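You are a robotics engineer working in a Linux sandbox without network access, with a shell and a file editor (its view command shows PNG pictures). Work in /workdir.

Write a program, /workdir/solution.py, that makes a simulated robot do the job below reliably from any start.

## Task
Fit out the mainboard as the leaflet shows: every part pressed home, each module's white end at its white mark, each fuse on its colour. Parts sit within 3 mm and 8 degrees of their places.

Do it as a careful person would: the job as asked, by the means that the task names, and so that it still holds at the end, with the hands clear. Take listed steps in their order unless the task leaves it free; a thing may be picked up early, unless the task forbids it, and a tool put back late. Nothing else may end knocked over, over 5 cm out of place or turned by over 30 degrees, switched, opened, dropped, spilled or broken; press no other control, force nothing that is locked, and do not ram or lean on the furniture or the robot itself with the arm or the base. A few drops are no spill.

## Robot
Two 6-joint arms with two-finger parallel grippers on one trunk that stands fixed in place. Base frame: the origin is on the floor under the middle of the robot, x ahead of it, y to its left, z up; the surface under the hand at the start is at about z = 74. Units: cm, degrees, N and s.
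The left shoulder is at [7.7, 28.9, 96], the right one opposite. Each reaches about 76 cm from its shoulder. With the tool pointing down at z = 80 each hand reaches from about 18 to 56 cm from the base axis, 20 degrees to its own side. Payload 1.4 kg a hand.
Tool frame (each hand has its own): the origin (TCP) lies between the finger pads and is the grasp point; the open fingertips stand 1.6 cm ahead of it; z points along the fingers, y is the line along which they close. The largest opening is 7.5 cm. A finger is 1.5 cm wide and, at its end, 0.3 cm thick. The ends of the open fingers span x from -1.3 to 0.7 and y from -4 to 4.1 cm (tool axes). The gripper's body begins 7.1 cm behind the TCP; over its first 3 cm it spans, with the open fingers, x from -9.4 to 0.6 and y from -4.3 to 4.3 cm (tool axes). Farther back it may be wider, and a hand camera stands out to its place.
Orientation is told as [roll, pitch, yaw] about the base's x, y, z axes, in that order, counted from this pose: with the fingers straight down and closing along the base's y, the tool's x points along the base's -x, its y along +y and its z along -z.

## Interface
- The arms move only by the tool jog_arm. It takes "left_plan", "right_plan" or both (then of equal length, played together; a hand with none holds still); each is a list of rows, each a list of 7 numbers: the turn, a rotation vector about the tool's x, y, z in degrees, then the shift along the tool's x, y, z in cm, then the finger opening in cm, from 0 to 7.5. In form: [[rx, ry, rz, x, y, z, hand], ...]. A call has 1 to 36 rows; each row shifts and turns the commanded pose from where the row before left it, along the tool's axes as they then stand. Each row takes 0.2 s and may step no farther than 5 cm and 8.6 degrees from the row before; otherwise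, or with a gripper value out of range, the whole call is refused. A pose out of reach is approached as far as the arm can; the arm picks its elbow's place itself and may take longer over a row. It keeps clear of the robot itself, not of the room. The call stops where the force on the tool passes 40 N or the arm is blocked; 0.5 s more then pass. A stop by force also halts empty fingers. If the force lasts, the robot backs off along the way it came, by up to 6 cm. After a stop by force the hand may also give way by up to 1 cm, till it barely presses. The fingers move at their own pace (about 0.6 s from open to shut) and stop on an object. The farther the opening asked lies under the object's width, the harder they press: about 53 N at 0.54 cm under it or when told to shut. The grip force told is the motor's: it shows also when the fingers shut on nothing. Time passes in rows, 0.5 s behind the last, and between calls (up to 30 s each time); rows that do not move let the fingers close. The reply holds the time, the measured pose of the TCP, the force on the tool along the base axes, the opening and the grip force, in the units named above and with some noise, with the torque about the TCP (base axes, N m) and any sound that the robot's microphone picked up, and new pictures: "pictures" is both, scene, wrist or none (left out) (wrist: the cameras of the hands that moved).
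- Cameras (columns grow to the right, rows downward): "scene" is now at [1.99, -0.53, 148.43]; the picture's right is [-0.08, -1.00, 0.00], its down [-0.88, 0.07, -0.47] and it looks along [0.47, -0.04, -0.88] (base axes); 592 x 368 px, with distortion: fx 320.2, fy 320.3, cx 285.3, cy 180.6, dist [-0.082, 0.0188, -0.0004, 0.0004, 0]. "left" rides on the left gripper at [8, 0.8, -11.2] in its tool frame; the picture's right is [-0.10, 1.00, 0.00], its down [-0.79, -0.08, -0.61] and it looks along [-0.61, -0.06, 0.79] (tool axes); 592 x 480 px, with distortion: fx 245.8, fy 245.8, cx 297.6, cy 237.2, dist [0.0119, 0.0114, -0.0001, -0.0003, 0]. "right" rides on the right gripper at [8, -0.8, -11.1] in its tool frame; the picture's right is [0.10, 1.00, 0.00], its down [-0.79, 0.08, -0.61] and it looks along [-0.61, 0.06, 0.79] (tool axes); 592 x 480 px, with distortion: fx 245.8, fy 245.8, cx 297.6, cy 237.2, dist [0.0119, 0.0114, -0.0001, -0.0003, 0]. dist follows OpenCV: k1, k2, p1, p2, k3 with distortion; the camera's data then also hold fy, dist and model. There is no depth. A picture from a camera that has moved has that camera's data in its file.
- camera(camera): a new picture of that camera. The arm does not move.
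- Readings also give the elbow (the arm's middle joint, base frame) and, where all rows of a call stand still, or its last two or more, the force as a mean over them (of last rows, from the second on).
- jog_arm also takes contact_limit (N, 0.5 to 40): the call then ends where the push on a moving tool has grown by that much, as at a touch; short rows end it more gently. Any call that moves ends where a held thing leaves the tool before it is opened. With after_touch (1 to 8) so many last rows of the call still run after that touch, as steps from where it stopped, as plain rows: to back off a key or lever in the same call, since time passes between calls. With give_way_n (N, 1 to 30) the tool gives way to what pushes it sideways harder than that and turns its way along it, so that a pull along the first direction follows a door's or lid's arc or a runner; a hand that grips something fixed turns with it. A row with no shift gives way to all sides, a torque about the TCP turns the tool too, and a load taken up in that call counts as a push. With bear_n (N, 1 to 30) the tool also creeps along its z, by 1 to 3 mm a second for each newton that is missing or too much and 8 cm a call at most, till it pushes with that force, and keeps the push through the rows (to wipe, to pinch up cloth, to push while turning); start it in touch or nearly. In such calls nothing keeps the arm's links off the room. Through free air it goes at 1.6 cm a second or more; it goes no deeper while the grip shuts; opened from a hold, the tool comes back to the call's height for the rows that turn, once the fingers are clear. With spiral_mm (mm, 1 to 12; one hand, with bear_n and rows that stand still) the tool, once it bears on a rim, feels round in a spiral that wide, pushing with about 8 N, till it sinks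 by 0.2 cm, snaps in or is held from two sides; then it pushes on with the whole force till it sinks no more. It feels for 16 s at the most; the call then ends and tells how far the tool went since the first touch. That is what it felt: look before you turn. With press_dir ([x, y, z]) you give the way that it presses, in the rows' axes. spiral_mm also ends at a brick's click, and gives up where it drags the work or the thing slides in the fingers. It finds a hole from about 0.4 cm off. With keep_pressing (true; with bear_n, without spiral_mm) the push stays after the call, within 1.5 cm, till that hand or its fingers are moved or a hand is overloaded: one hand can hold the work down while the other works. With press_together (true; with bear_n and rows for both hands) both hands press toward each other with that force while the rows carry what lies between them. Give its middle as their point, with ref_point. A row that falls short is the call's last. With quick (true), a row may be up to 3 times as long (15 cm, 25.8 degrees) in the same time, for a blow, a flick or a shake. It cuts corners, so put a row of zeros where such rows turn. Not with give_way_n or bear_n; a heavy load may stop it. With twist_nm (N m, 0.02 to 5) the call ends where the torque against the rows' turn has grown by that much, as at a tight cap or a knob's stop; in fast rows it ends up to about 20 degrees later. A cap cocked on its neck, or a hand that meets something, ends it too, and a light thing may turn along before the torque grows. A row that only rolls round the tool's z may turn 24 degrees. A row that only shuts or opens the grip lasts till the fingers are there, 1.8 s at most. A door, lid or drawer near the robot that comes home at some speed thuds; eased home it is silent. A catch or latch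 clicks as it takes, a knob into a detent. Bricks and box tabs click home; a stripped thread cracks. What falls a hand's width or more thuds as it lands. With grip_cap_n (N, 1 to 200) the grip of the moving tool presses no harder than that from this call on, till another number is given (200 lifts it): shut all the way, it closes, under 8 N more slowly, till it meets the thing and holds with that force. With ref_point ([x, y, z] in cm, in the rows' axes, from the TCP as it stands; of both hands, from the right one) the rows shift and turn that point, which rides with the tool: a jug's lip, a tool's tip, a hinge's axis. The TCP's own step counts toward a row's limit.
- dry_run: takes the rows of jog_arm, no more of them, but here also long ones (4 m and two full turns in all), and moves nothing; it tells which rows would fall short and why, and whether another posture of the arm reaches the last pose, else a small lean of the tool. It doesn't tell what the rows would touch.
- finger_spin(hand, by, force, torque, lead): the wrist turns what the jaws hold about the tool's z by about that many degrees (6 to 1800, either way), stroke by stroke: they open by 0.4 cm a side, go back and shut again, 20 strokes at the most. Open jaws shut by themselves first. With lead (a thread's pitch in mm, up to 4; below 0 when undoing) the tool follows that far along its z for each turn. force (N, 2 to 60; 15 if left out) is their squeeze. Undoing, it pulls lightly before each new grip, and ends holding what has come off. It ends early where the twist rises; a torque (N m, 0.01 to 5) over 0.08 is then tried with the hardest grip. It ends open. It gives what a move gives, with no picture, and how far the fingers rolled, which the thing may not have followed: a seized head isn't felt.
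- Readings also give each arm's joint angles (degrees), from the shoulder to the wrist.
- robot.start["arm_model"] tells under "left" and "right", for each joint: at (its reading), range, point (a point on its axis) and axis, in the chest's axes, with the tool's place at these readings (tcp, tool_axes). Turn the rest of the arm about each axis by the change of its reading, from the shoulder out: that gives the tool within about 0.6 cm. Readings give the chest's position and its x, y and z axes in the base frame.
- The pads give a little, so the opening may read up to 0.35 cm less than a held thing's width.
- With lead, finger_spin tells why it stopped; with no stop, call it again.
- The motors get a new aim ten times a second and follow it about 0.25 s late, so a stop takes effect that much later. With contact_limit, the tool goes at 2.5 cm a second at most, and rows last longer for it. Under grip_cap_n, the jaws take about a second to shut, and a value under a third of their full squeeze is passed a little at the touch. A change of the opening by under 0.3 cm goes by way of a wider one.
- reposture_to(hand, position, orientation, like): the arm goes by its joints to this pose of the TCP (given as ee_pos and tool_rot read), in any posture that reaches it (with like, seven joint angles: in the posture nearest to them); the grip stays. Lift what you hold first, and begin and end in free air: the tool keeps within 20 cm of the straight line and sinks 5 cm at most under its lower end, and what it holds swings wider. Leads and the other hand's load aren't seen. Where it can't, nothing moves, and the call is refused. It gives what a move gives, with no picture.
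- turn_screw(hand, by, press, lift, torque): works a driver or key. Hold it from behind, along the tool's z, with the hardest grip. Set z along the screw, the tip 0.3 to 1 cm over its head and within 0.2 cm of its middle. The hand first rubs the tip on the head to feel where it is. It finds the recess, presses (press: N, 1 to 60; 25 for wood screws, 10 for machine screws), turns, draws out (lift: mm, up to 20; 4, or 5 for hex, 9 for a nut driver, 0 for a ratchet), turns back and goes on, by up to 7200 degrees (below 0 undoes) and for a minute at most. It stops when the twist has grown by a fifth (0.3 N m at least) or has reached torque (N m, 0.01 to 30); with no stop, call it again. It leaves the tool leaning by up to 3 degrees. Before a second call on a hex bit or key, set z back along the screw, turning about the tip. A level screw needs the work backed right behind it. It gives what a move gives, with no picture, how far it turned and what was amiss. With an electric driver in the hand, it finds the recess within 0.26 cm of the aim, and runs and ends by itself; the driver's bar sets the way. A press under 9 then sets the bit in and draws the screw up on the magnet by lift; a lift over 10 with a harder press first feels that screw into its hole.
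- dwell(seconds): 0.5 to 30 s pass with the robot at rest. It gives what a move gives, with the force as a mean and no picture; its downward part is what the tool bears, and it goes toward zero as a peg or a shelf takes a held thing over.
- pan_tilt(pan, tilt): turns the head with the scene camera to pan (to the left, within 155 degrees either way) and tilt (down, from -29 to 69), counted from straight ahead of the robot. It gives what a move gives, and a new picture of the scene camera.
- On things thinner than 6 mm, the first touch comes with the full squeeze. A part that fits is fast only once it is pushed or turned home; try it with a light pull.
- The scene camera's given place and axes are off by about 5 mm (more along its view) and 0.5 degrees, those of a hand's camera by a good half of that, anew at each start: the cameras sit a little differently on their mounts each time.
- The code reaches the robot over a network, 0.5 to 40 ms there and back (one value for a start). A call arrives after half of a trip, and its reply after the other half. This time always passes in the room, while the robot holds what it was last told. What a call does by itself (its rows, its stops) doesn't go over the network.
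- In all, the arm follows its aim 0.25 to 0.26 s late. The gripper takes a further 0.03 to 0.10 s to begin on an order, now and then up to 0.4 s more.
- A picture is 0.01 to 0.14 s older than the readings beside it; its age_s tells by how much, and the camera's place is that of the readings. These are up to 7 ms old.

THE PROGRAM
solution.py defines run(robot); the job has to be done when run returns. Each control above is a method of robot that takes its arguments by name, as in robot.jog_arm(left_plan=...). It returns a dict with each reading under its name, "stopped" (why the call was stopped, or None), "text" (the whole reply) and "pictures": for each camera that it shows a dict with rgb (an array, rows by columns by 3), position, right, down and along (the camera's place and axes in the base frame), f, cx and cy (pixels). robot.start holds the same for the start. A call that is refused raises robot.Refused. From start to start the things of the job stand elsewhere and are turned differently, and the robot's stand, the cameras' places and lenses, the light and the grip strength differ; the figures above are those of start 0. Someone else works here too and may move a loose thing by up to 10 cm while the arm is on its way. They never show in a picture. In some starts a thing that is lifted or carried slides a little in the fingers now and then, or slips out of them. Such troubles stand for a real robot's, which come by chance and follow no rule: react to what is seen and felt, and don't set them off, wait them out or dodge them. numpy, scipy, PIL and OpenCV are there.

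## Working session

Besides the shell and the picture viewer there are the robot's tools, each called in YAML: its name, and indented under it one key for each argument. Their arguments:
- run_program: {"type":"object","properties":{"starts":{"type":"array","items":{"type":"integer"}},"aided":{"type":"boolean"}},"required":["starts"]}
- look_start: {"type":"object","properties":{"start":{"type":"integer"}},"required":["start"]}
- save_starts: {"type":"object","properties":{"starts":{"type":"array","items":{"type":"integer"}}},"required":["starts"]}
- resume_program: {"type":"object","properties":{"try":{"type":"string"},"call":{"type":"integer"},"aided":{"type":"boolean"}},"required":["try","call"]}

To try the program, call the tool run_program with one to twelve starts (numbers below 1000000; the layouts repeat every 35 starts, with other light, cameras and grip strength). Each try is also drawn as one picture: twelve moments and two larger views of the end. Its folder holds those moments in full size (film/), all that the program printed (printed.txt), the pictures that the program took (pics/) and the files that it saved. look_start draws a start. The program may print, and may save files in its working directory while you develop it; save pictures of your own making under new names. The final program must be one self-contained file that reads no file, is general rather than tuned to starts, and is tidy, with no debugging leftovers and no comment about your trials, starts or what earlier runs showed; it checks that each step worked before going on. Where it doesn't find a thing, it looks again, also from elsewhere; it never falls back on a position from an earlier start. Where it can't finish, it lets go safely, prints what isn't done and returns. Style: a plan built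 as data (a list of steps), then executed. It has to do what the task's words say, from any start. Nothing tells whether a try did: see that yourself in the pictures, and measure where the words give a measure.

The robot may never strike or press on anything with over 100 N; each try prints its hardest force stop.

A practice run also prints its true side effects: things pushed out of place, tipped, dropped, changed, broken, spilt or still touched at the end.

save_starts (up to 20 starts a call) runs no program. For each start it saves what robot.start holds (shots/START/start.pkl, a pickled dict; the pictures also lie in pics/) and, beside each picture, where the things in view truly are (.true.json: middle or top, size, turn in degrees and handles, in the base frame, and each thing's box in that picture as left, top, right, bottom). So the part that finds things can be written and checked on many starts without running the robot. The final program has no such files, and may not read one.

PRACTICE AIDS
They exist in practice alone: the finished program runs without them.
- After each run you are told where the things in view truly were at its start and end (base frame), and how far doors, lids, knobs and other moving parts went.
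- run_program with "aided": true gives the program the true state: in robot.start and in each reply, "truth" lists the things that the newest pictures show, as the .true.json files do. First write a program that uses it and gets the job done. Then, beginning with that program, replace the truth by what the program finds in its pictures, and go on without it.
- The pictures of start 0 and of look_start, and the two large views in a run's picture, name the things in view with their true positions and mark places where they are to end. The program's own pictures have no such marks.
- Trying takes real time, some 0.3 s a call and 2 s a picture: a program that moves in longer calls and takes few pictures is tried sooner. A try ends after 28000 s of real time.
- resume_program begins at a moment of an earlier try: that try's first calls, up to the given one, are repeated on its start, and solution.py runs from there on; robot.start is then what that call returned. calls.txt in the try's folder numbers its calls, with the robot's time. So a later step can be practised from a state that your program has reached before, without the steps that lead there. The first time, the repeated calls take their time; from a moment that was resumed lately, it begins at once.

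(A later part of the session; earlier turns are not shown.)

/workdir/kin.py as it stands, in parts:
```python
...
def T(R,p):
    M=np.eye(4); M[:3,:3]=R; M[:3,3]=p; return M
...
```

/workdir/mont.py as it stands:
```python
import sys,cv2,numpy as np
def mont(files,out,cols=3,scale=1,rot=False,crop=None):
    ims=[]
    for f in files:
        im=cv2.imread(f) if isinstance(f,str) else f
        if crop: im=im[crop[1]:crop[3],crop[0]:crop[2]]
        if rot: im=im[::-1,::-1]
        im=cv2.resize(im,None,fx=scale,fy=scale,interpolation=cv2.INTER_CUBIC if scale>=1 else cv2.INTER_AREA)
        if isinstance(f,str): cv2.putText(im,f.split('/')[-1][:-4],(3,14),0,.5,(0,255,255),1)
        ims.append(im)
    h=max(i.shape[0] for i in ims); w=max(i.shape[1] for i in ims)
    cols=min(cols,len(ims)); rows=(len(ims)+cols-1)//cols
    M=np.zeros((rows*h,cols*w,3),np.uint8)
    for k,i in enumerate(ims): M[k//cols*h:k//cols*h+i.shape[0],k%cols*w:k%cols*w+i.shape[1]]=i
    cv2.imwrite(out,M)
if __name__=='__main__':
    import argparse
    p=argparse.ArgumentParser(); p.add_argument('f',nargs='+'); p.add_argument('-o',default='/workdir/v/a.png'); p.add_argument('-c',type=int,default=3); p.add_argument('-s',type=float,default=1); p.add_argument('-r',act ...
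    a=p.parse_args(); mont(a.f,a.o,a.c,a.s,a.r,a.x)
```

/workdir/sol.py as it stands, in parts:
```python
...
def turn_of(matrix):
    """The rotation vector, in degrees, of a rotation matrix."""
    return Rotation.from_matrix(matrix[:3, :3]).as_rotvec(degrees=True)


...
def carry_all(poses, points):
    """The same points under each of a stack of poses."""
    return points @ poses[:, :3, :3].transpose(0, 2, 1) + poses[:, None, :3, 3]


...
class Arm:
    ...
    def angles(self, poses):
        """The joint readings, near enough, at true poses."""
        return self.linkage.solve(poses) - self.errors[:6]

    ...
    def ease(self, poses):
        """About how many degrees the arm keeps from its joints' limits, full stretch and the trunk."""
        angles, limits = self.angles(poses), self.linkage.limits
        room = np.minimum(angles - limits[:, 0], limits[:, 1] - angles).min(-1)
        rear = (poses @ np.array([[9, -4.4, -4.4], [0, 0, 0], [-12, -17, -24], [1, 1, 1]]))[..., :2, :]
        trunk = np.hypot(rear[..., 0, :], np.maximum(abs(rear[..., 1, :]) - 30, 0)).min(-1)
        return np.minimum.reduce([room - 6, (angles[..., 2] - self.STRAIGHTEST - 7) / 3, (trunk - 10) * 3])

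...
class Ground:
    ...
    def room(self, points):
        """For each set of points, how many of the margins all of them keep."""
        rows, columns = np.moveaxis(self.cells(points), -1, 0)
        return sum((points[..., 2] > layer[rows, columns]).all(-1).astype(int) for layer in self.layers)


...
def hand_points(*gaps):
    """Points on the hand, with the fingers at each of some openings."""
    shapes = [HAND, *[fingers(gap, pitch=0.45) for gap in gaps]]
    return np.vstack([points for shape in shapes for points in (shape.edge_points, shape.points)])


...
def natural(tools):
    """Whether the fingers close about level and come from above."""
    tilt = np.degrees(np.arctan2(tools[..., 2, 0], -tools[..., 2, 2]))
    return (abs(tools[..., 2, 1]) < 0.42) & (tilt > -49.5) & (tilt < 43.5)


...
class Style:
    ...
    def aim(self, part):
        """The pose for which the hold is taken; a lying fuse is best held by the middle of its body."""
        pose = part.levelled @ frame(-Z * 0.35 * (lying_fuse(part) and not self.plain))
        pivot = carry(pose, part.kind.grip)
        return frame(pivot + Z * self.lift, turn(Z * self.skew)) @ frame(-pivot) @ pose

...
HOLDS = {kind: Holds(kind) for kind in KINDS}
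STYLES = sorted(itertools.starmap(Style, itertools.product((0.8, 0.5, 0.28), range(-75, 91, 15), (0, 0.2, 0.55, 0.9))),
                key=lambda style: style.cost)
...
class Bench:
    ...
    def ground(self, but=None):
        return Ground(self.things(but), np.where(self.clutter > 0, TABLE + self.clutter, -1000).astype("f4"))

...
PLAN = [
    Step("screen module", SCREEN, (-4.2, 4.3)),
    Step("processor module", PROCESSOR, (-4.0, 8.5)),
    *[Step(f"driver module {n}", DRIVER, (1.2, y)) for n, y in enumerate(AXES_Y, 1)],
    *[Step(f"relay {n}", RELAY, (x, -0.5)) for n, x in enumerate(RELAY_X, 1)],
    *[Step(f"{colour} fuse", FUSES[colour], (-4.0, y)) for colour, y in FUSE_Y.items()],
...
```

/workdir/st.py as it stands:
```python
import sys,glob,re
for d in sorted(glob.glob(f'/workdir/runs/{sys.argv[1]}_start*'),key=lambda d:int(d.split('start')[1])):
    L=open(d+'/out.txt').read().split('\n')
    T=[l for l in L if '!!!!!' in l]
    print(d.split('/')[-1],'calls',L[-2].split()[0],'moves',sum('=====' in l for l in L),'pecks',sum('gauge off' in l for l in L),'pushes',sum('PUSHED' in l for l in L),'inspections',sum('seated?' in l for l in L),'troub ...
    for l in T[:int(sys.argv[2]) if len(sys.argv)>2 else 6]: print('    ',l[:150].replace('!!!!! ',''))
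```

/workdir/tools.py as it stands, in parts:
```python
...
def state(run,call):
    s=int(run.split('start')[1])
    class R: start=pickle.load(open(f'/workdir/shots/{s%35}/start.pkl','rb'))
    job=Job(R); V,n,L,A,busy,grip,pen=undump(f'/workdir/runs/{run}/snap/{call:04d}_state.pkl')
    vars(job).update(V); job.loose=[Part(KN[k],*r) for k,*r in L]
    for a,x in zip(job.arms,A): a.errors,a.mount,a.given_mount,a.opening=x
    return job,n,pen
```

run_program:
  starts: [71,92,100,90,95,87,85,72]

```text
start 71: the program ran to its end; ended at 1182 s after 618 calls; force stops 1, the hardest at 40 N; side effects: none; picture: runs/036_start71/film.png
truly, at the start (base frame, cm): processor module middle [48.6, 23.5, 74.7], turned -113.0 degrees; screen module middle [48.3, 14.7, 74.7], turned 86.0 degrees; driver module middle [26.9, 17.2, 75.1], turned -116.0 degrees; driver module middle [28.0, 24.5, 75.1], turned -88.0 degrees; driver module middle [31.2, 10.9, 75.1], turned 140.0 degrees; driver module middle [34.4, 16.3, 75.1], turned -81.0 degrees; driver module middle [52.6, 14.8, 75.1], turned 156.0 degrees; blue relay middle [39.2, -14.5, 75.1], turned 7.0 degrees; blue relay middle [48.5, -24.9, 75.1], turned -44.0 degrees; red fuse middle [28.7, 1.2, 74.2], turned -162.0 degrees; blue fuse middle [27.9, -12.6, 74.2], turned -47.0 degrees; yellow fuse middle [21.2, 2.8, 74.4], turned -2.0 degrees; terminal plug middle [30.9, -6.4, 75.0], turned -27.0 degrees; terminal plug middle [31.6, -20.0, 75.0], turned 87.0 degrees; terminal plug middle [56.0, -4.3, 75.0], turned 84.0 degrees; terminal plug middle [55.6, 2.3, 75.0], turned 100.0 degrees
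truly, at the end (base frame, cm): processor module middle [39.0, 9.0, 76.3], turned -90.0 degrees; screen module middle [38.8, 4.8, 76.3], turned -90.0 degrees; driver module middle [44.2, -3.5, 76.7], turned -90.0 degrees; driver module middle [44.2, -7.5, 76.7], turned -90.0 degrees; driver module middle [44.2, 4.5, 76.7], turned -90.0 degrees; driver module middle [44.2, 0.5, 76.7], turned -90.0 degrees; driver module middle [44.2, 8.5, 76.7], turned -90.0 degrees; blue relay middle [37.4, 0.0, 76.7], turned -90.0 degrees; blue relay middle [40.7, 0.0, 76.7], turned -90.0 degrees; terminal plug middle [48.5, 8.5, 76.7], turned 91.0 degrees; terminal plug middle [48.5, -3.5, 76.6], turned 90.0 degrees; terminal plug middle [48.5, -7.5, 76.6], turned 90.0 degrees; terminal plug middle [48.5, 0.5, 76.6], turned 90.0 degrees; terminal plug middle [48.5, 4.5, 76.6], turned 90.0 degrees; battery cover middle [27.0, 46.0, 74.9], turned -84.0 degrees; battery pack middle [27.0, 53.5, 75.3], turned -98.0 degrees
driver module 1: the driver module is not between the fingers
red fuse: the red fuse is no longer where it was
The mainboard is fitted out.

start 92: the program ran to its end; ended at 2017 s after 1037 calls; force stops 0; side effects: none; picture: runs/036_start92/film.png
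truly, at the start (base frame, cm): processor module middle [46.2, 29.9, 74.7], turned -87.0 degrees; screen module middle [52.4, 11.3, 74.7], turned -96.0 degrees; driver module middle [24.0, 7.9, 75.1], turned 84.0 degrees; driver module middle [23.5, 27.6, 75.1], turned 23.0 degrees; driver module middle [32.7, 18.2, 75.1], turned -15.0 degrees; driver module middle [26.0, 17.6, 75.1], turned -71.0 degrees; driver module middle [46.9, 21.4, 75.1], turned 173.0 degrees; blue relay middle [39.9, -12.9, 75.1], turned 176.0 degrees; blue relay middle [32.4, -15.3, 75.1], turned -168.0 degrees; red fuse middle [21.1, -7.2, 74.4], turned 89.0 degrees; blue fuse middle [26.7, -10.3, 74.2], turned -178.0 degrees; yellow fuse middle [18.6, 7.9, 74.2], turned -106.0 degrees; terminal plug middle [19.0, -12.2, 75.0], turned -166.0 degrees; terminal plug middle [48.8, -20.2, 75.0], turned -48.0 degrees; terminal plug middle [25.9, -14.0, 75.0], turned 88.0 degrees; terminal plug middle [46.2, -13.4, 75.0], turned -107.0 degrees
truly, at the end (base frame, cm): processor module middle [34.0, 14.0, 76.3], turned -90.0 degrees; screen module middle [33.8, 9.8, 76.3], turned -90.0 degrees; driver module middle [39.2, -2.5, 76.7], turned -90.0 degrees; driver module middle [39.2, 1.5, 76.8], turned -90.0 degrees; driver module middle [39.2, 13.5, 76.7], turned -90.0 degrees; driver module middle [39.2, 5.5, 76.7], turned -90.0 degrees; driver module middle [39.2, 9.5, 76.7], turned -90.0 degrees; blue relay middle [32.4, 5.0, 76.7], turned 89.0 degrees; blue relay middle [35.7, 5.0, 76.7], turned 90.0 degrees; terminal plug middle [43.5, -2.5, 76.6], turned 90.0 degrees; terminal plug middle [43.5, 5.5, 76.6], turned -91.0 degrees; terminal plug middle [43.5, 1.5, 76.6], turned 90.0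 degrees; terminal plug middle [43.5, 9.5, 76.6], turned -90.0 degrees; terminal plug middle [43.5, 13.5, 76.6], turned -90.0 degrees; orange test button middle [33.0, 53.0, 78.2], slid to -0.0 (shut 0.0, open 0.2); mailer left front ear middle [20.4, -46.1, 74.1], turned to -0.0 degrees (shut 90.0, open 0.0)
truly, parts that move: orange test button slides from 0 (shut) to 2 (open) mm: -0 at the start, -0 to -0 on the way, -0 at the end; mailer left front ear turns from 90 (shut) to 0 (open) degrees: -0 at the start, -0 to -0 on the way, -0 at the end
yellow fuse: the yellow fuse does not enter its socket
yellow fuse: the yellow fuse does not enter its socket
yellow fuse: the yellow fuse is not in the hand
yellow fuse: the yellow fuse is not in the hand
yellow fuse: the yellow fuse is not in the hand
yellow fuse: it sits wrongly
yellow fuse: the yellow fuse is no longer where it was
yellow fuse: the yellow fuse does not enter its socket
The mainboard is fitted out.

start 100: the program ran to its end; ended at 1048 s after 569 calls; force stops 1, the hardest at 40 N; side effects: none; picture: runs/036_start100/film.png
truly, at the start (base frame, cm): processor module middle [43.9, 25.7, 74.7], turned 103.0 degrees; screen module middle [54.4, 10.7, 74.7], turned 69.0 degrees; driver module middle [32.1, 8.5, 75.1], turned 170.0 degrees; driver module middle [32.4, 18.1, 75.1], turned -148.0 degrees; driver module middle [46.8, 17.2, 75.1], turned 91.0 degrees; driver module middle [53.6, 20.9, 75.1], turned 49.0 degrees; driver module middle [38.9, 15.9, 75.1], turned -164.0 degrees; blue relay middle [21.8, -19.9, 75.1], turned 162.0 degrees; blue relay middle [29.8, -17.1, 75.1], turned 151.0 degrees; red fuse middle [37.8, -17.8, 74.2], turned -24.0 degrees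; blue fuse middle [26.0, -5.4, 74.2], turned 68.0 degrees; yellow fuse middle [25.9, 6.4, 75.5], turned -94.0 degrees; terminal plug middle [30.2, 13.9, 75.0], turned -80.0 degrees; terminal plug middle [42.9, -26.2, 75.0], turned 90.0 degrees; terminal plug middle [24.3, -12.6, 75.0], turned -143.0 degrees; terminal plug middle [43.9, -19.6, 75.0], turned 156.0 degrees
truly, at the end (base frame, cm): processor module middle [39.0, 9.0, 76.3], turned -90.0 degrees; screen module middle [38.8, 4.8, 76.3], turned -90.0 degrees; driver module middle [44.2, 4.5, 76.7], turned -90.0 degrees; driver module middle [44.2, 0.5, 76.8], turned -90.0 degrees; driver module middle [44.2, -3.5, 76.7], turned -90.0 degrees; driver module middle [44.2, -7.5, 76.7], turned -90.0 degrees; driver module middle [44.2, 8.5, 76.7], turned -90.0 degrees; blue relay middle [37.4, 0.0, 76.7], turned -91.0 degrees; blue relay middle [40.7, 0.0, 76.8], turned 90.0 degrees; terminal plug middle [48.5, -3.5, 76.7], turned -90.0 degrees; terminal plug middle [48.5, 0.5, 76.6], turned 90.0 degrees; terminal plug middle [48.5, -7.5, 76.6], turned 90.0 degrees; terminal plug middle [48.5, 4.5, 76.6], turned 90.0 degrees; terminal plug middle [48.5, 8.5, 76.6], turned 90.0 degrees; battery cover middle [27.0, 46.0, 74.9], turned -84.0 degrees; battery pack middle [27.0, 53.5, 75.3], turned -98.0 degrees
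The mainboard is fitted out.

start 90: the program ran to its end; ended at 1387 s after 732 calls; force stops 0; side effects: none; picture: runs/036_start90/film.png
truly, at the start (base frame, cm): processor module middle [54.1, 25.7, 74.7], turned -176.0 degrees; screen module middle [54.1, 17.7, 74.7], turned 27.0 degrees; driver module middle [40.5, 20.6, 75.1], turned 32.0 degrees; driver module middle [40.6, 31.6, 75.1], turned -6.0 degrees; driver module middle [44.3, 25.8, 75.1], turned 97.0 degrees; driver module middle [58.2, 30.1, 75.1], turned 66.0 degrees; driver module middle [39.4, 24.9, 75.1], turned 26.0 degrees; blue relay middle [50.5, -13.8, 75.1], turned 164.0 degrees; blue relay middle [55.1, -14.2, 75.1], turned 115.0 degrees; red fuse middle [34.3, 20.1, 74.6], turned -114.0 degrees; blue fuse middle [31.1, 5.6, 74.2], turned -136.0 degrees; yellow fuse middle [26.4, 9.3, 74.2], turned -77.0 degrees; terminal plug middle [36.3, -2.7, 75.0], turned 39.0 degrees; terminal plug middle [43.9, -7.2, 75.0], turned 137.0 degrees; terminal plug middle [39.6, -19.3, 75.0], turned 30.0 degrees; terminal plug middle [30.6, -1.1, 75.0], turned -86.0 degrees
truly, at the end (base frame, cm): processor module middle [44.0, 14.0, 76.3], turned -90.0 degrees; screen module middle [43.8, 9.8, 76.3], turned -90.0 degrees; driver module middle [49.2, 5.5, 76.7], turned -90.0 degrees; driver module middle [49.2, 13.5, 76.7], turned -90.0 degrees; driver module middle [49.2, 9.5, 76.7], turned -90.0 degrees; driver module middle [49.2, -2.5, 76.7], turned -90.0 degrees; driver module middle [49.2, 1.5, 76.7], turned -90.0 degrees; blue relay middle [42.4, 5.0, 76.7], turned 90.0 degrees; blue relay middle [45.7, 5.0, 76.7], turned 90.0 degrees; terminal plug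 middle [53.5, 13.5, 76.6], turned 89.0 degrees; terminal plug middle [53.5, 1.5, 76.6], turned 90.0 degrees; terminal plug middle [53.5, 9.5, 76.6], turned 90.0 degrees; terminal plug middle [53.5, -2.5, 76.6], turned -90.0 degrees; terminal plug middle [53.5, 5.5, 76.6], turned 91.0 degrees; battery cover middle [32.0, 51.0, 74.9], turned -84.0 degrees; mailer left front ear middle [30.4, -46.1, 74.1], turned to -0.0 degrees (shut 90.0, open 0.0)
truly, parts that move: mailer left front ear turns from 90 (shut) to 0 (open) degrees: -0 at the start, -0 to -0 on the way, -0 at the end
processor module: the processor module is not between the fingers
yellow fuse: the yellow fuse does not enter its socket
The mainboard is fitted out.

start 95: the program ran to its end; ended at 1879 s after 1181 calls; force stops 0; side effects: none; picture: runs/036_start95/film.png
truly, at the start (base frame, cm): processor module middle [64.9, 15.8, 74.7], turned 171.0 degrees; screen module middle [70.8, 12.9, 74.7], turned -140.0 degrees; driver module middle [44.1, 5.8, 75.1], turned 160.0 degrees; driver module middle [44.4, 14.0, 75.1], turned 148.0 degrees; driver module middle [58.0, 14.2, 75.1], turned -31.0 degrees; driver module middle [60.7, 20.8, 75.1], turned 107.0 degrees; driver module middle [49.6, 9.7, 75.1], turned 152.0 degrees; blue relay middle [59.3, -20.7, 75.1], turned -77.0 degrees; blue relay middle [36.6, 9.3, 75.1], turned 144.0 degrees; red fuse middle [52.9, -20.3, 74.2], turned -118.0 degrees; blue fuse middle [39.5, -13.9, 74.2], turned -120.0 degrees; yellow fuse middle [45.0, 2.4, 74.2], turned -83.0 degrees; terminal plug middle [36.8, -18.8, 75.0], turned -150.0 degrees; terminal plug middle [47.0, -24.9, 75.0], turned 177.0 degrees; terminal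 plug middle [60.9, -16.7, 75.0], turned 34.0 degrees; terminal plug middle [44.9, -17.3, 75.0], turned 137.0 degrees
truly, at the end (base frame, cm): processor module middle [53.9, 4.0, 76.4], turned -90.0 degrees; screen module middle [53.8, -0.2, 76.3], turned -91.0 degrees; driver module middle [59.2, -0.5, 76.7], turned -90.0 degrees; driver module middle [59.2, -8.5, 76.7], turned -91.0 degrees; driver module middle [59.2, -4.5, 76.7], turned -90.0 degrees; driver module middle [59.2, -12.5, 76.7], turned -90.0 degrees; driver module middle [59.2, 3.5, 76.8], turned -90.0 degrees; blue relay middle [52.4, -5.0, 76.7], turned -90.0 degrees; blue relay middle [55.7, -5.0, 76.8], turned 89.0 degrees; red fuse middle [54.0, -8.9, 76.5], turned 90.0 degrees; blue fuse middle [54.0, -11.2, 76.6], turned 89.0 degrees; yellow fuse middle [54.0, -13.5, 76.5], turned 91.0 degrees; terminal plug middle [63.5, 3.5, 76.6], turned -90.0 degrees; terminal plug middle [63.5, -4.5, 76.6], turned 90.0 degrees; terminal plug middle [63.5, -8.5, 76.6], turned -90.0 degrees; terminal plug middle [63.5, -0.5, 76.6], turned 90.0 degrees
red fuse: the red fuse is no longer where it was
giving up on the terminal plug 5
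Not done: terminal plug 5

start 87: the program ran to its end; ended at 3775 s after 1780 calls; force stops 1, the hardest at 40 N; side effects: none; picture: runs/036_start87/film.png
truly, at the start (base frame, cm): processor module middle [52.1, 24.2, 74.7], turned 127.0 degrees; screen module middle [55.7, 17.1, 74.7], turned -106.0 degrees; driver module middle [33.6, 12.3, 75.1], turned -34.0 degrees; driver module middle [34.4, 21.5, 75.1], turned 117.0 degrees; driver module middle [46.4, 16.1, 75.1], turned -8.0 degrees; driver module middle [39.5, 22.3, 75.1], turned 77.0 degrees; driver module middle [42.1, 17.2, 75.1], turned 35.0 degrees; blue relay middle [30.7, -21.4, 75.1], turned 102.0 degrees; blue relay middle [61.7, -6.4, 75.1], turned 5.0 degrees; red fuse middle [35.5, 7.9, 74.2], turned -31.0 degrees; blue fuse middle [27.4, -11.5, 74.2], turned -23.0 degrees; yellow fuse middle [29.2, 13.0, 74.2], turned -171.0 degrees; terminal plug middle [45.3, 12.2, 75.0], turned -176.0 degrees; terminal plug middle [36.8, -3.4, 75.0], turned 79.0 degrees; terminal plug middle [38.3, -18.8, 75.0], turned 33.0 degrees; terminal plug middle [58.3, -18.9, 75.0], turned 95.0 degrees
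truly, at the end (base frame, cm): processor module middle [44.0, 9.0, 76.3], turned -90.0 degrees; screen module middle [43.8, 4.8, 76.4], turned -90.0 degrees; driver module middle [49.2, 8.5, 76.7], turned -90.0 degrees; driver module middle [49.2, -3.5, 76.7], turned -90.0 degrees; driver module middle [49.2, 4.5, 76.7], turned -90.0 degrees; driver module middle [49.2, -7.5, 76.7], turned -91.0 degrees; driver module middle [49.2, 0.5, 76.7], turned -90.0 degrees; blue relay middle [45.7, 0.0, 76.7], turned 90.0 degrees; blue relay middle [42.4, 0.0, 76.7], turned 90.0 degrees; red fuse middle [44.0, -3.9, 76.6], turned -90.0 degrees; blue fuse middle [44.0, -6.2, 76.5], turned 89.0 degrees; yellow fuse middle [44.0, -8.5, 76.6], turned 90.0 degrees; terminal plug middle [46.8, -16.9, 75.0], turned -150.0 degrees; terminal plug middle [53.5, 8.5, 76.6], turned 91.0 degrees; terminal plug middle [53.5, 4.5, 76.6], turned 90.0 degrees; terminal plug middle [53.5, -3.5, 76.6], turned 88.0 degrees
screen module: the screen module is no longer where it was
driver module 4: the driver module is no longer where it was
driver module 4: the driver module is no longer where it was
red fuse: something new lies in the way
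red fuse: the red fuse is not in the hand
terminal plug 4: it sits wrongly
terminal plug 4: the right hand fell short
terminal plug 4: the terminal plug does not enter its socket
terminal plug 4: the terminal plug does not enter its socket
terminal plug 4: the terminal plug does not enter its socket
terminal plug 4: the terminal plug does not enter its socket
terminal plug 4: the terminal plug does not enter its socket
terminal plug 4: the terminal plug does not enter its socket
terminal plug 4: the terminal plug does not enter its socket
terminal plug 4: the terminal plug sits too badly in the fingers
terminal plug 4: stopped in row 11 (right hand): the force on the tool passed its limit at 40 N (the readings are from after the stop); the commanded pose is now the measured one
terminal plug 4: the terminal plug does not enter its socket
terminal plug 4: the terminal plug does not enter its socket
terminal plug 4: the terminal plug does not enter its socket
terminal plug 4: the terminal plug does not enter its socket
terminal plug 4: the terminal plug sits too badly in the fingers
terminal plug 4: the terminal plug does not enter its socket
terminal plug 4: the terminal plug does not enter its socket
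giving up on the terminal plug 4
Not done: terminal plug 4, terminal plug 5

start 85: the program ran to its end; ended at 1252 s after 661 calls; force stops 0; side effects: none; picture: runs/036_start85/film.png
truly, at the start (base frame, cm): processor module middle [48.9, 18.6, 74.7], turned -55.0 degrees; screen module middle [46.6, 25.1, 74.7], turned -143.0 degrees; driver module middle [31.4, 11.1, 75.1], turned 83.0 degrees; driver module middle [34.8, 22.3, 75.1], turned -117.0 degrees; driver module middle [41.5, 20.0, 75.1], turned 94.0 degrees; driver module middle [32.2, 17.6, 75.1], turned -117.0 degrees; driver module middle [43.6, 15.8, 75.1], turned -87.0 degrees; blue relay middle [45.2, -23.9, 75.1], turned -49.0 degrees; blue relay middle [32.5, 6.8, 75.1], turned -91.0 degrees; red fuse middle [21.5, -0.9, 74.2], turned 95.0 degrees; blue fuse middle [30.9, -12.0, 74.2], turned 171.0 degrees; yellow fuse middle [26.4, 17.2, 74.2], turned -117.0 degrees; terminal plug middle [28.7, -7.8, 75.0], turned 73.0 degrees; terminal plug middle [23.2, -13.5, 75.0], turned -52.0 degrees; terminal plug middle [31.5, -26.3, 75.0], turned 90.0 degrees; terminal plug middle [36.9, -21.3, 75.0], turned 47.0 degrees
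truly, at the end (base frame, cm): processor module middle [39.0, 9.0, 76.3], turned -90.0 degrees; screen module middle [38.8, 4.8, 76.3], turned -90.0 degrees; driver module middle [44.2, -7.5, 76.7], turned -90.0 degrees; driver module middle [44.2, 0.5, 76.7], turned -90.0 degrees; driver module middle [44.2, -3.5, 76.7], turned -90.0 degrees; driver module middle [44.2, 4.5, 76.7], turned -90.0 degrees; driver module middle [44.2, 8.5, 76.7], turned -90.0 degrees; blue relay middle [37.4, 0.0, 76.8], turned -90.0 degrees; blue relay middle [40.7, 0.0, 76.7], turned -90.0 degrees; red fuse middle [39.0, -3.9, 76.5], turned 90.0 degrees; blue fuse middle [39.0, -6.2, 76.5], turned 90.0 degrees; yellow fuse middle [39.0, -8.5, 76.5], turned 89.0 degrees; terminal plug middle [48.5, 8.5, 76.6], turned 90.0 degrees; terminal plug middle [48.5, 0.6, 76.7], turned 89.0 degrees; terminal plug middle [48.5, -3.5, 76.6], turned 90.0 degrees; terminal plug middle [48.5, -7.5, 76.6], turned -90.0 degrees
terminal plug 2: the terminal plug is not between the fingers
The mainboard is fitted out.

start 72: the program ran to its end; ended at 1185 s after 637 calls; force stops 0; side effects: none; picture: runs/036_start72/film.png
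truly, at the start (base frame, cm): processor module middle [54.9, 25.5, 74.7], turned 24.0 degrees; screen module middle [60.1, 23.1, 74.7], turned -166.0 degrees; driver module middle [31.7, 6.9, 75.1], turned -7.0 degrees; driver module middle [30.5, 26.4, 75.1], turned -104.0 degrees; driver module middle [49.3, 24.1, 75.1], turned 56.0 degrees; driver module middle [39.2, 27.7, 75.1], turned -111.0 degrees; driver module middle [41.8, 20.4, 75.1], turned 2.0 degrees; blue relay middle [37.3, -5.3, 75.1], turned 68.0 degrees; blue relay middle [60.8, -11.0, 75.1], turned 120.0 degrees; red fuse middle [27.1, 5.1, 74.2], turned 139.0 degrees; blue fuse middle [26.6, -8.1, 74.2], turned 68.0 degrees; yellow fuse middle [30.7, 18.4, 74.6], turned -109.0 degrees; terminal plug middle [52.9, -6.5, 75.0], turned -29.0 degrees; terminal plug middle [31.9, -2.4, 75.0], turned -103.0 degrees; terminal plug middle [60.2, -0.5, 75.0], turned -125.0 degrees; terminal plug middle [34.3, -11.6, 75.0], turned -117.0 degrees
truly, at the end (base frame, cm): processor module middle [44.0, 14.0, 76.3], turned -90.0 degrees; screen module middle [43.8, 9.8, 76.3], turned -90.0 degrees; driver module middle [49.2, 5.5, 76.8], turned -90.0 degrees; driver module middle [49.2, -2.5, 76.7], turned -90.0 degrees; driver module middle [49.2, 1.5, 76.7], turned -90.0 degrees; driver module middle [49.2, 13.5, 76.7], turned -90.0 degrees; driver module middle [49.2, 9.5, 76.8], turned -91.0 degrees; blue relay middle [45.7, 5.0, 76.8], turned 91.0 degrees; blue relay middle [42.4, 5.0, 76.7], turned 89.0 degrees; blue fuse middle [43.9, -1.2, 76.6], turned -91.0 degrees; yellow fuse middle [44.0, -3.5, 76.6], turned 90.0 degrees; terminal plug middle [53.5, -2.5, 76.6], turned -91.0 degrees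; terminal plug middle [53.5, 9.6, 76.7], turned -90.0 degrees; terminal plug middle [53.5, 5.5, 76.6], turned -90.0 degrees; terminal plug middle [53.5, 13.5, 76.6], turned -91.0 degrees; terminal plug middle [53.5, 1.5, 76.6], turned -90.0 degrees
yellow fuse: the yellow fuse is not square in the fingers
yellow fuse: the yellow fuse is no longer where it was
The mainboard is fitted out.
```

```bash
cd /workdir && python3 st.py 036 3 && grep -v seed runs/036_start95/out.txt | grep -E '=====|!!!!!|scan|seated\?' | tail -50 | cut -c1-180 | head -30; grep seed runs/036_start95/out.txt | head -40 | cut -c1-160
```

```text
036_start71 calls [617] moves 25 pecks 65 pushes 17 inspections 18 troubles 2
     [102] driver module 1 the driver module is not between the fingers
     [312] red fuse the red fuse is no longer where it was
036_start72 calls [636] moves 24 pecks 68 pushes 19 inspections 20 troubles 2
     [409] yellow fuse the yellow fuse is not square in the fingers
     [422] yellow fuse the yellow fuse is no longer where it was
036_start85 calls [660] moves 25 pecks 66 pushes 17 inspections 23 troubles 1
     [515] terminal plug 2 the terminal plug is not between the fingers
036_start87 calls [1779] moves 48 pecks 323 pushes 16 inspections 18 troubles 23
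     [51] screen module the screen module is no longer where it was
     [231] driver module 4 the driver module is no longer where it was
     [243] driver module 4 the driver module is no longer where it was
036_start90 calls [731] moves 30 pecks 84 pushes 25 inspections 19 troubles 2
     [99] processor module the processor module is not between the fingers
     [523] yellow fuse the yellow fuse does not enter its socket
036_start92 calls [1036] moves 39 pecks 142 pushes 45 inspections 20 troubles 8
     [501] yellow fuse the yellow fuse does not enter its socket
     [633] yellow fuse the yellow fuse does not enter its socket
     [678] yellow fuse the yellow fuse is not in the hand
036_start95 calls [1180] moves 25 pecks 66 pushes 17 inspections 22 troubles 1
     [370] red fuse the red fuse is no longer where it was
036_start100 calls [568] moves 22 pecks 63 pushes 18 inspections 19 troubles 0
[557] seated? terminal plug [0.78 0.79 0.79] [-0.    0.02  0.03  0.34  1.55 -0.38] [0.99 0.98] None
[557] ===== terminal plug 2 right axis 1 tilt -48.82 [ 44.88 -16.73  75.01] 0.83 (0.8, 0, 0) cost 3.65 stop None
[586] seated? terminal plug [0.77 0.78 0.73] [-0.19  0.    0.19  1.01  0.22 -0.17] [0.99 1.  ] None
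[599] seated? terminal plug [0.88 0.88 0.88] [-0.06 -0.01  0.01 -0.26  0.8   0.3 ] [0.99 1.  ] None
[599] ===== terminal plug 3 right axis 1 tilt 0.49 [ 47.22 -24.36  75.  ] 0.90 (0.8, 0, 0) cost 5.67 stop [ 39.75 -24.75]
[615] ===== terminal plug 3 right axis 1 tilt -42.00 [ 39.81 -24.86  75.  ] 1.00 (0.8, 0, 0) cost 3.12 stop None
[639] seated? terminal plug [0.73 0.73 0.73] [-0.05  0.01  0.    0.88  3.29  1.34] [1.   0.98] None
[639] ===== terminal plug 4 right axis 0 tilt -36.31 [ 60.97 -15.88  74.99] 0.85 (0.5, 0, 0) cost 8.82 stop [ 39.75 -19.75]
[655] ===== terminal plug 4 right axis 1 tilt -36.00 [ 39.7  -19.77  75.  ] 1.00 (0.8, 0, 0) cost 2.79 stop None
[685] seated? terminal plug [0.83 0.82 0.82] [-0.09  0.03  0.07  0.61  0.63  0.35] [0.99 0.99] None
[685] scan 7 cover [0.89 0.91 1.   1.  ]
[700] scan 9 cover [0.81 0.88 1.   1.  ]
[718] scan 6 cover [0.5  0.82 0.98 1.  ]
[730] scan 6 cover [0.8  0.82 1.   1.  ]
[742] scan 6 cover [0.49 0.82 0.98 1.  ]
[754] scan 6 cover [0.8  0.82 1.   1.  ]
[766] scan 6 cover [0.49 0.82 0.98 1.  ]
[778] scan 6 cover [0.8  0.82 1.   1.  ]
[790] scan 8 cover [0.82 0.87 1.   1.  ]
[807] scan 6 cover [0.76 0.8  0.97 1.  ]
[819] scan 6 cover [0.76 0.8  0.97 1.  ]
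[831] scan 6 cover [0.76 0.8  0.97 1.  ]
[843] scan 6 cover [0.76 0.8  0.97 1.  ]
[855] scan 6 cover [0.76 0.8  0.97 1.  ]
[868] scan 6 cover [0.76 0.8  0.97 1.  ]
[880] scan 6 cover [0.76 0.8  0.97 1.  ]
[892] scan 6 cover [0.76 0.8  0.97 1.  ]
[904] scan 6 cover [0.76 0.8  0.97 1.  ]
[916] scan 6 cover [0.76 0.8  0.97 1.  ]
[928] scan 6 cover [0.76 0.8  0.97 1.  ]
[52] seed [44.28  2.75] 60 3 ('yellow fuse', array([44.41,  3.06, 74.57]), np.float64(0.78))
[52] seed [43.69  6.35] 144 3 ('driver module', array([43.59,  6.46, 75.26]), np.float64(0.81))
[52] seed [ 52.74 -19.47] 60 3 ('red fuse', array([ 53.07, -19.56,  74.12]), np.float64(0.89))
[52] seed [43.63 14.77] 144 3 ('blue fuse', array([43.88, 14.87, 74.49]), np.float64(0.56))
[52] seed [49.16 10.46] 144 3 ('driver module', array([49.05, 10.66, 74.95]), np.float64(0.86))
[52] seed [ 36.8  -18.34] 12 3 ('terminal plug', array([ 36.82, -18.41,  74.96]), np.float64(0.84))
[52] seed [ 39.14 -13.67] 144 3 ('blue fuse', array([ 39.42, -13.39,  74.14]), np.float64(0.94))
[52] seed [ 47.18 -24.41] 12 3 ('terminal plug', array([ 47.24, -24.44,  74.94]), np.float64(0.87))
[52] seed [ 59.61 -19.53] 144 3 ('relay', array([ 59.47, -19.9 ,  74.91]), np.float64(0.91))
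[52] seed [43.65 14.5 ] 144 3 ('driver module', array([43.76, 14.78, 75.14]), np.float64(0.83))
[52] seed [ 45.08 -16.61] 12 3 ('terminal plug', array([ 44.84, -16.73,  74.92]), np.float64(0.84))
[52] seed [ 51.17 -33.49] 60 3 ('yellow fuse', array([ 51.59, -33.31,  74.31]), np.float64(0.48))
[52] seed [52.97 27.03] 12 3 ('terminal plug', array([52.85, 27.12, 74.83]), np.float64(0.58))
[52] seed [ 54.54 -34.65] 60 2 ('yellow fuse', array([ 54.01, -33.45,  74.31]), np.float64(0.51))
[52] seed [ 61.25 -15.53] 12 3 ('terminal plug', array([ 60.95, -15.89,  74.96]), np.float64(0.83))
[52] seed [57.83 15.33] 144 3 ('driver module', array([57.27, 15.43, 75.09]), np.float64(0.84))
[52] seed [60.12 21.81] 144 3 ('driver module', array([59.9 , 21.99, 75.  ]), np.float64(0.76))
[52] seed [ 60.71 -35.88] 144 2 ('processor module', array([ 60.09, -36.93,  74.65]), np.float64(0.5))
[52] seed [35.85  9.88] 144 3 ('relay', array([35.99,  9.92, 74.88]), np.float64(0.99))
[52] seed [60.14 27.05] 60 3 ('yellow fuse', array([59.8 , 26.63, 74.24]), np.float64(0.3))
[52] seed [52.72 26.88] 12 3 ('terminal plug', array([52.84, 27.14, 74.83]), np.float64(0.58))
[52] seed [ 52.72 -33.04] 60 3 ('yellow fuse', array([ 53.47, -33.57,  73.92]), np.float64(0.54))
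[52] seed [ 60.58 -36.46] 144 2 ('processor module', array([ 60.18, -36.33,  74.58]), np.float64(0.42))
[52] seed [64.03 16.93] 144 3 ('processor module', array([64.26, 17.05, 74.49]), np.float64(0.89))
[52] seed [59.95 27.  ] 60 3 ('yellow fuse', array([59.83, 26.64, 74.18]), np.float64(0.3))
[52] seed [ 60.93 -34.18] 144 3 ('blue fuse', array([ 60.34, -34.66,  74.05]), np.float64(0.5))
[52] seed [69.24 14.99] 144 3 ('screen module', array([70.19, 14.32, 74.64]), np.float64(0.84))
[52] seed [70.42  4.46] 12 3 ('terminal plug', array([70.43,  4.41, 74.92]), np.float64(0.91))
[52] seed [58.58 25.63] 60 3 ('yellow fuse', array([59.67, 26.8 , 74.31]), np.float64(0.4))
[52] seed [53.02 27.5 ] 144 3 ('relay', array([52.95, 27.16, 75.28]), np.float64(0.26))
[52] seed [ 46.14 -37.27] 60 1 ('yellow fuse', array([ 45.2 , -37.31,  74.94]), np.float64(0.29))
[52] seed [ 46.02 -37.22] 60 1 ('yellow fuse', array([ 45.18, -37.42,  74.93]), np.float64(0.29))
[380] seed [ 52.67 -20.  ] 60 3 ('red fuse', array([ 53.09, -19.66,  74.04]), np.float64(0.93))
[380] seed [ 46.96 -24.16] 72 3 ('terminal plug', array([ 47.21, -24.34,  74.96]), np.float64(0.9))
[380] seed [ 44.87 -16.88] 72 3 ('terminal plug', array([ 44.88, -16.72,  75.05]), np.float64(0.83))
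[380] seed [ 61.28 -15.97] 648 3 ('terminal plug', array([ 60.99, -15.9 ,  74.94]), np.float64(0.85))
[380] seed [ 56.67 -11.05] 504 3 ('red fuse', array([ 57.66, -10.8 ,  76.14]), np.float64(0.53))
[380] seed [ 59.45 -13.59] 504 3 ('red fuse', array([ 57.47, -13.95,  76.24]), np.float64(0.36))
[700] seed [70.36  4.4 ] 72 3 ('terminal plug', array([70.54,  4.41, 74.88]), np.float64(0.89))
[700] seed [65.14  2.79] 0 3 None
```

View /workdir/runs/036_start95/film.png

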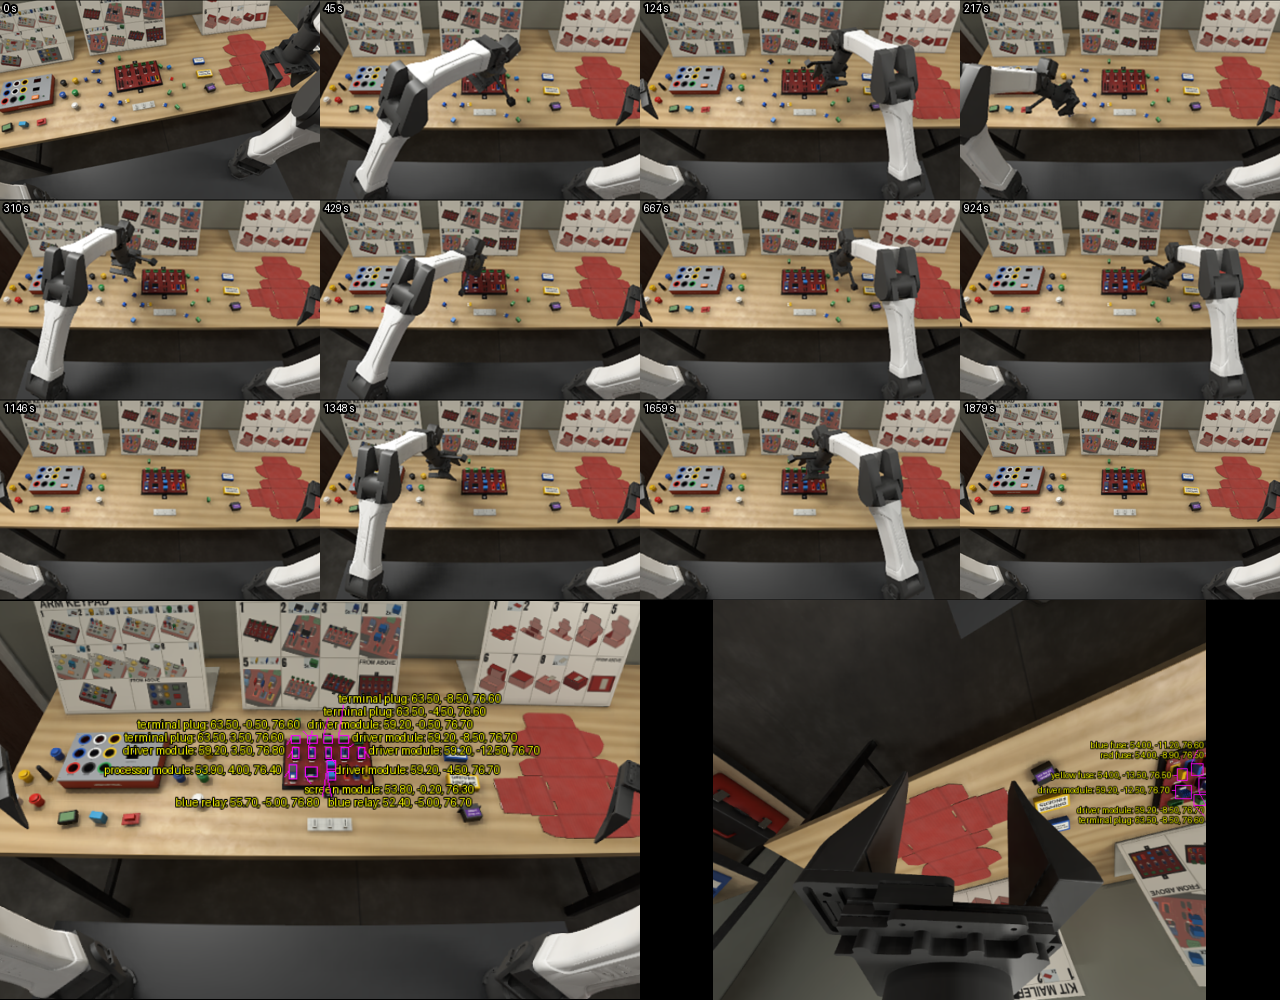

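```bash
cd /workdir && cat > c2.py <<'E'
from tools import *
import sys
job,n,pen=state('036_start95',700)
job.seated=[(s.kind.shape,s.seat) for s in PLAN[:n]]
p=job.loose[0]; print(n,p.kind.name,p.middle,turn_of(p.pose),job.board[:3,3])
for a in job.arms: print(a.errors[:7])
H=HOLDS[p.kind]
for style in STYLES:
    if style.lift or style.play!=0.5 or abs(style.skew)>50: continue
    tools=style.aim(p)@H.tools; nat=natural(tools)
    e=np.array([a.ease(tools) for a in job.arms]); e[:,~nat]=-99
    i=np.unravel_index(e.argmax(),e.shape); T=tools[i[1]]
    g=job.ground(p); pts=carry_all(T[None],hand_points(2.3,1.3))
    print(style,'best ease %.1f'%e[i],job.arms[i[0]].side,'tilt %.0f'%np.degrees(np.arctan2(T[2,0],-T[2,2])),'angles',job.arms[i[0]].angles(T),'room',g.room(pts),'n reachable',(e>0).sum())
E
python3 c2.py; grep -v seed runs/036_start87/out.txt | grep -E '=====|!!!!!|seated\?|PUSHED' | awk -F'[][]' '$2>=600 && $2<=1000' | cut -c1-180 | head -50
```

```text
16 terminal plug [70.44  4.42 75.  ] [ 0.66 -0.04 91.31] [57.78 -3.54 73.96]
[-1.02  0.99 -0.77  3.41  1.41 -0.74  0.68]
[ 1.55 -0.3   0.22 -0.78  2.07  1.61  0.49]
Style(play=0.5, skew=0, lift=0) best ease -6.5 left tilt -24 angles [ 25.09  84.97  14.54  88.22 110.39 118.22] room [5] n reachable 0
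Style(play=0.5, skew=-15, lift=0) best ease -6.5 left tilt -36 angles [ 28.23  85.77  14.54  86.21 123.79 107.36] room [5] n reachable 0
Style(play=0.5, skew=15, lift=0) best ease -6.5 left tilt -48 angles [ 15.24  87.51  14.54  45.53  48.96 -48.  ] room [5] n reachable 0
Style(play=0.5, skew=-30, lift=0) best ease -6.5 left tilt -48 angles [ 31.46  87.08  14.54  77.1  137.    93.37] room [1] n reachable 0
Style(play=0.5, skew=30, lift=0) best ease -6.5 left tilt -48 angles [ 16.77  88.15  14.54  35.17  58.2  -31.2 ] room [5] n reachable 0
Style(play=0.5, skew=-45, lift=0) best ease -6.5 left tilt -48 angles [ 31.25  87.14  14.54  60.32 135.38  70.85] room [1] n reachable 0
Style(play=0.5, skew=45, lift=0) best ease -6.5 left tilt -24 angles [  20.26   84.95   14.54   87.9    66.71 -115.76] room [0] n reachable 0
[613] PUSHED terminal plug try 0 sink 0.35 z 0.24
[620] seated? terminal plug [0.79 0.79 0.82] [ 0.16  0.03  0.13 -1.89 -9.39  0.07] [0.79 0.96] None
[629] seated? terminal plug [0.84 0.84 0.85] [ 0.   -0.04 -0.05 -1.9  -1.92 -0.59] [0.99 0.99] None
[629] ===== terminal plug 3 right axis 1 tilt -30.72 [ 48.57 -21.83  75.  ] 0.84 (0.8, 0, 0) cost 2.14 stop None
[646] PUSHED terminal plug try 0 sink 0.62 z -0.07
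[653] seated? terminal plug [0.87 0.73 0.87] [-0.02 -0.    0.01  0.2   1.03  0.59] [0.9 1. ] None
[653] ===== terminal plug 4 right axis 1 tilt -23.12 [ 58.25 -18.06  75.03] 0.78 (0.8, 0, 0) cost 1.93 stop None
[670] PUSHED terminal plug try 0 sink 0.49 z -0.02
[677] seated? terminal plug [0.8  0.8  0.81] [  0.24   0.02   0.02  -0.34 -14.     0.3 ] [0.88 0.99] None
[677] !!!!! sits wrongly [  0.24   0.02   0.02  -0.34 -14.     0.3 ]
[677] ===== terminal plug 4 right axis 1 tilt -37.99 [53.42 -2.59 76.47] 0.81 (0.8, 0, 0) cost 5.27 stop None
[687] !!!!! terminal plug 4 the right hand fell short
[699] ===== terminal plug 4 left axis 1 tilt -29.51 [44.78 13.09 75.  ] 0.85 (0.8, 0, 0) cost 5.23 stop None
[742] !!!!! terminal plug 4 the terminal plug does not enter its socket
[760] ===== terminal plug 4 right axis 1 tilt -43.32 [ 33.98 -10.71  75.  ] 0.82 (0.8, 0, 0) cost 5.96 stop None
[803] !!!!! terminal plug 4 the terminal plug does not enter its socket
[819] ===== terminal plug 4 right axis 1 tilt -25.29 [ 45.97 -15.84  75.02] 0.78 (0.8, 0, 0) cost 3.84 stop None
[862] !!!!! terminal plug 4 the terminal plug does not enter its socket
[880] ===== terminal plug 4 right axis 1 tilt -42.98 [ 45.91 -15.94  75.  ] 0.86 (0.8, 0, 0) cost 5.99 stop None
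[923] !!!!! terminal plug 4 the terminal plug does not enter its socket
[941] ===== terminal plug 4 left axis 1 tilt -47.46 [ 46.07 -15.85  74.98] 0.76 (0.8, 0, 0) cost 6.47 stop None
[987] !!!!! terminal plug 4 the terminal plug does not enter its socket
```

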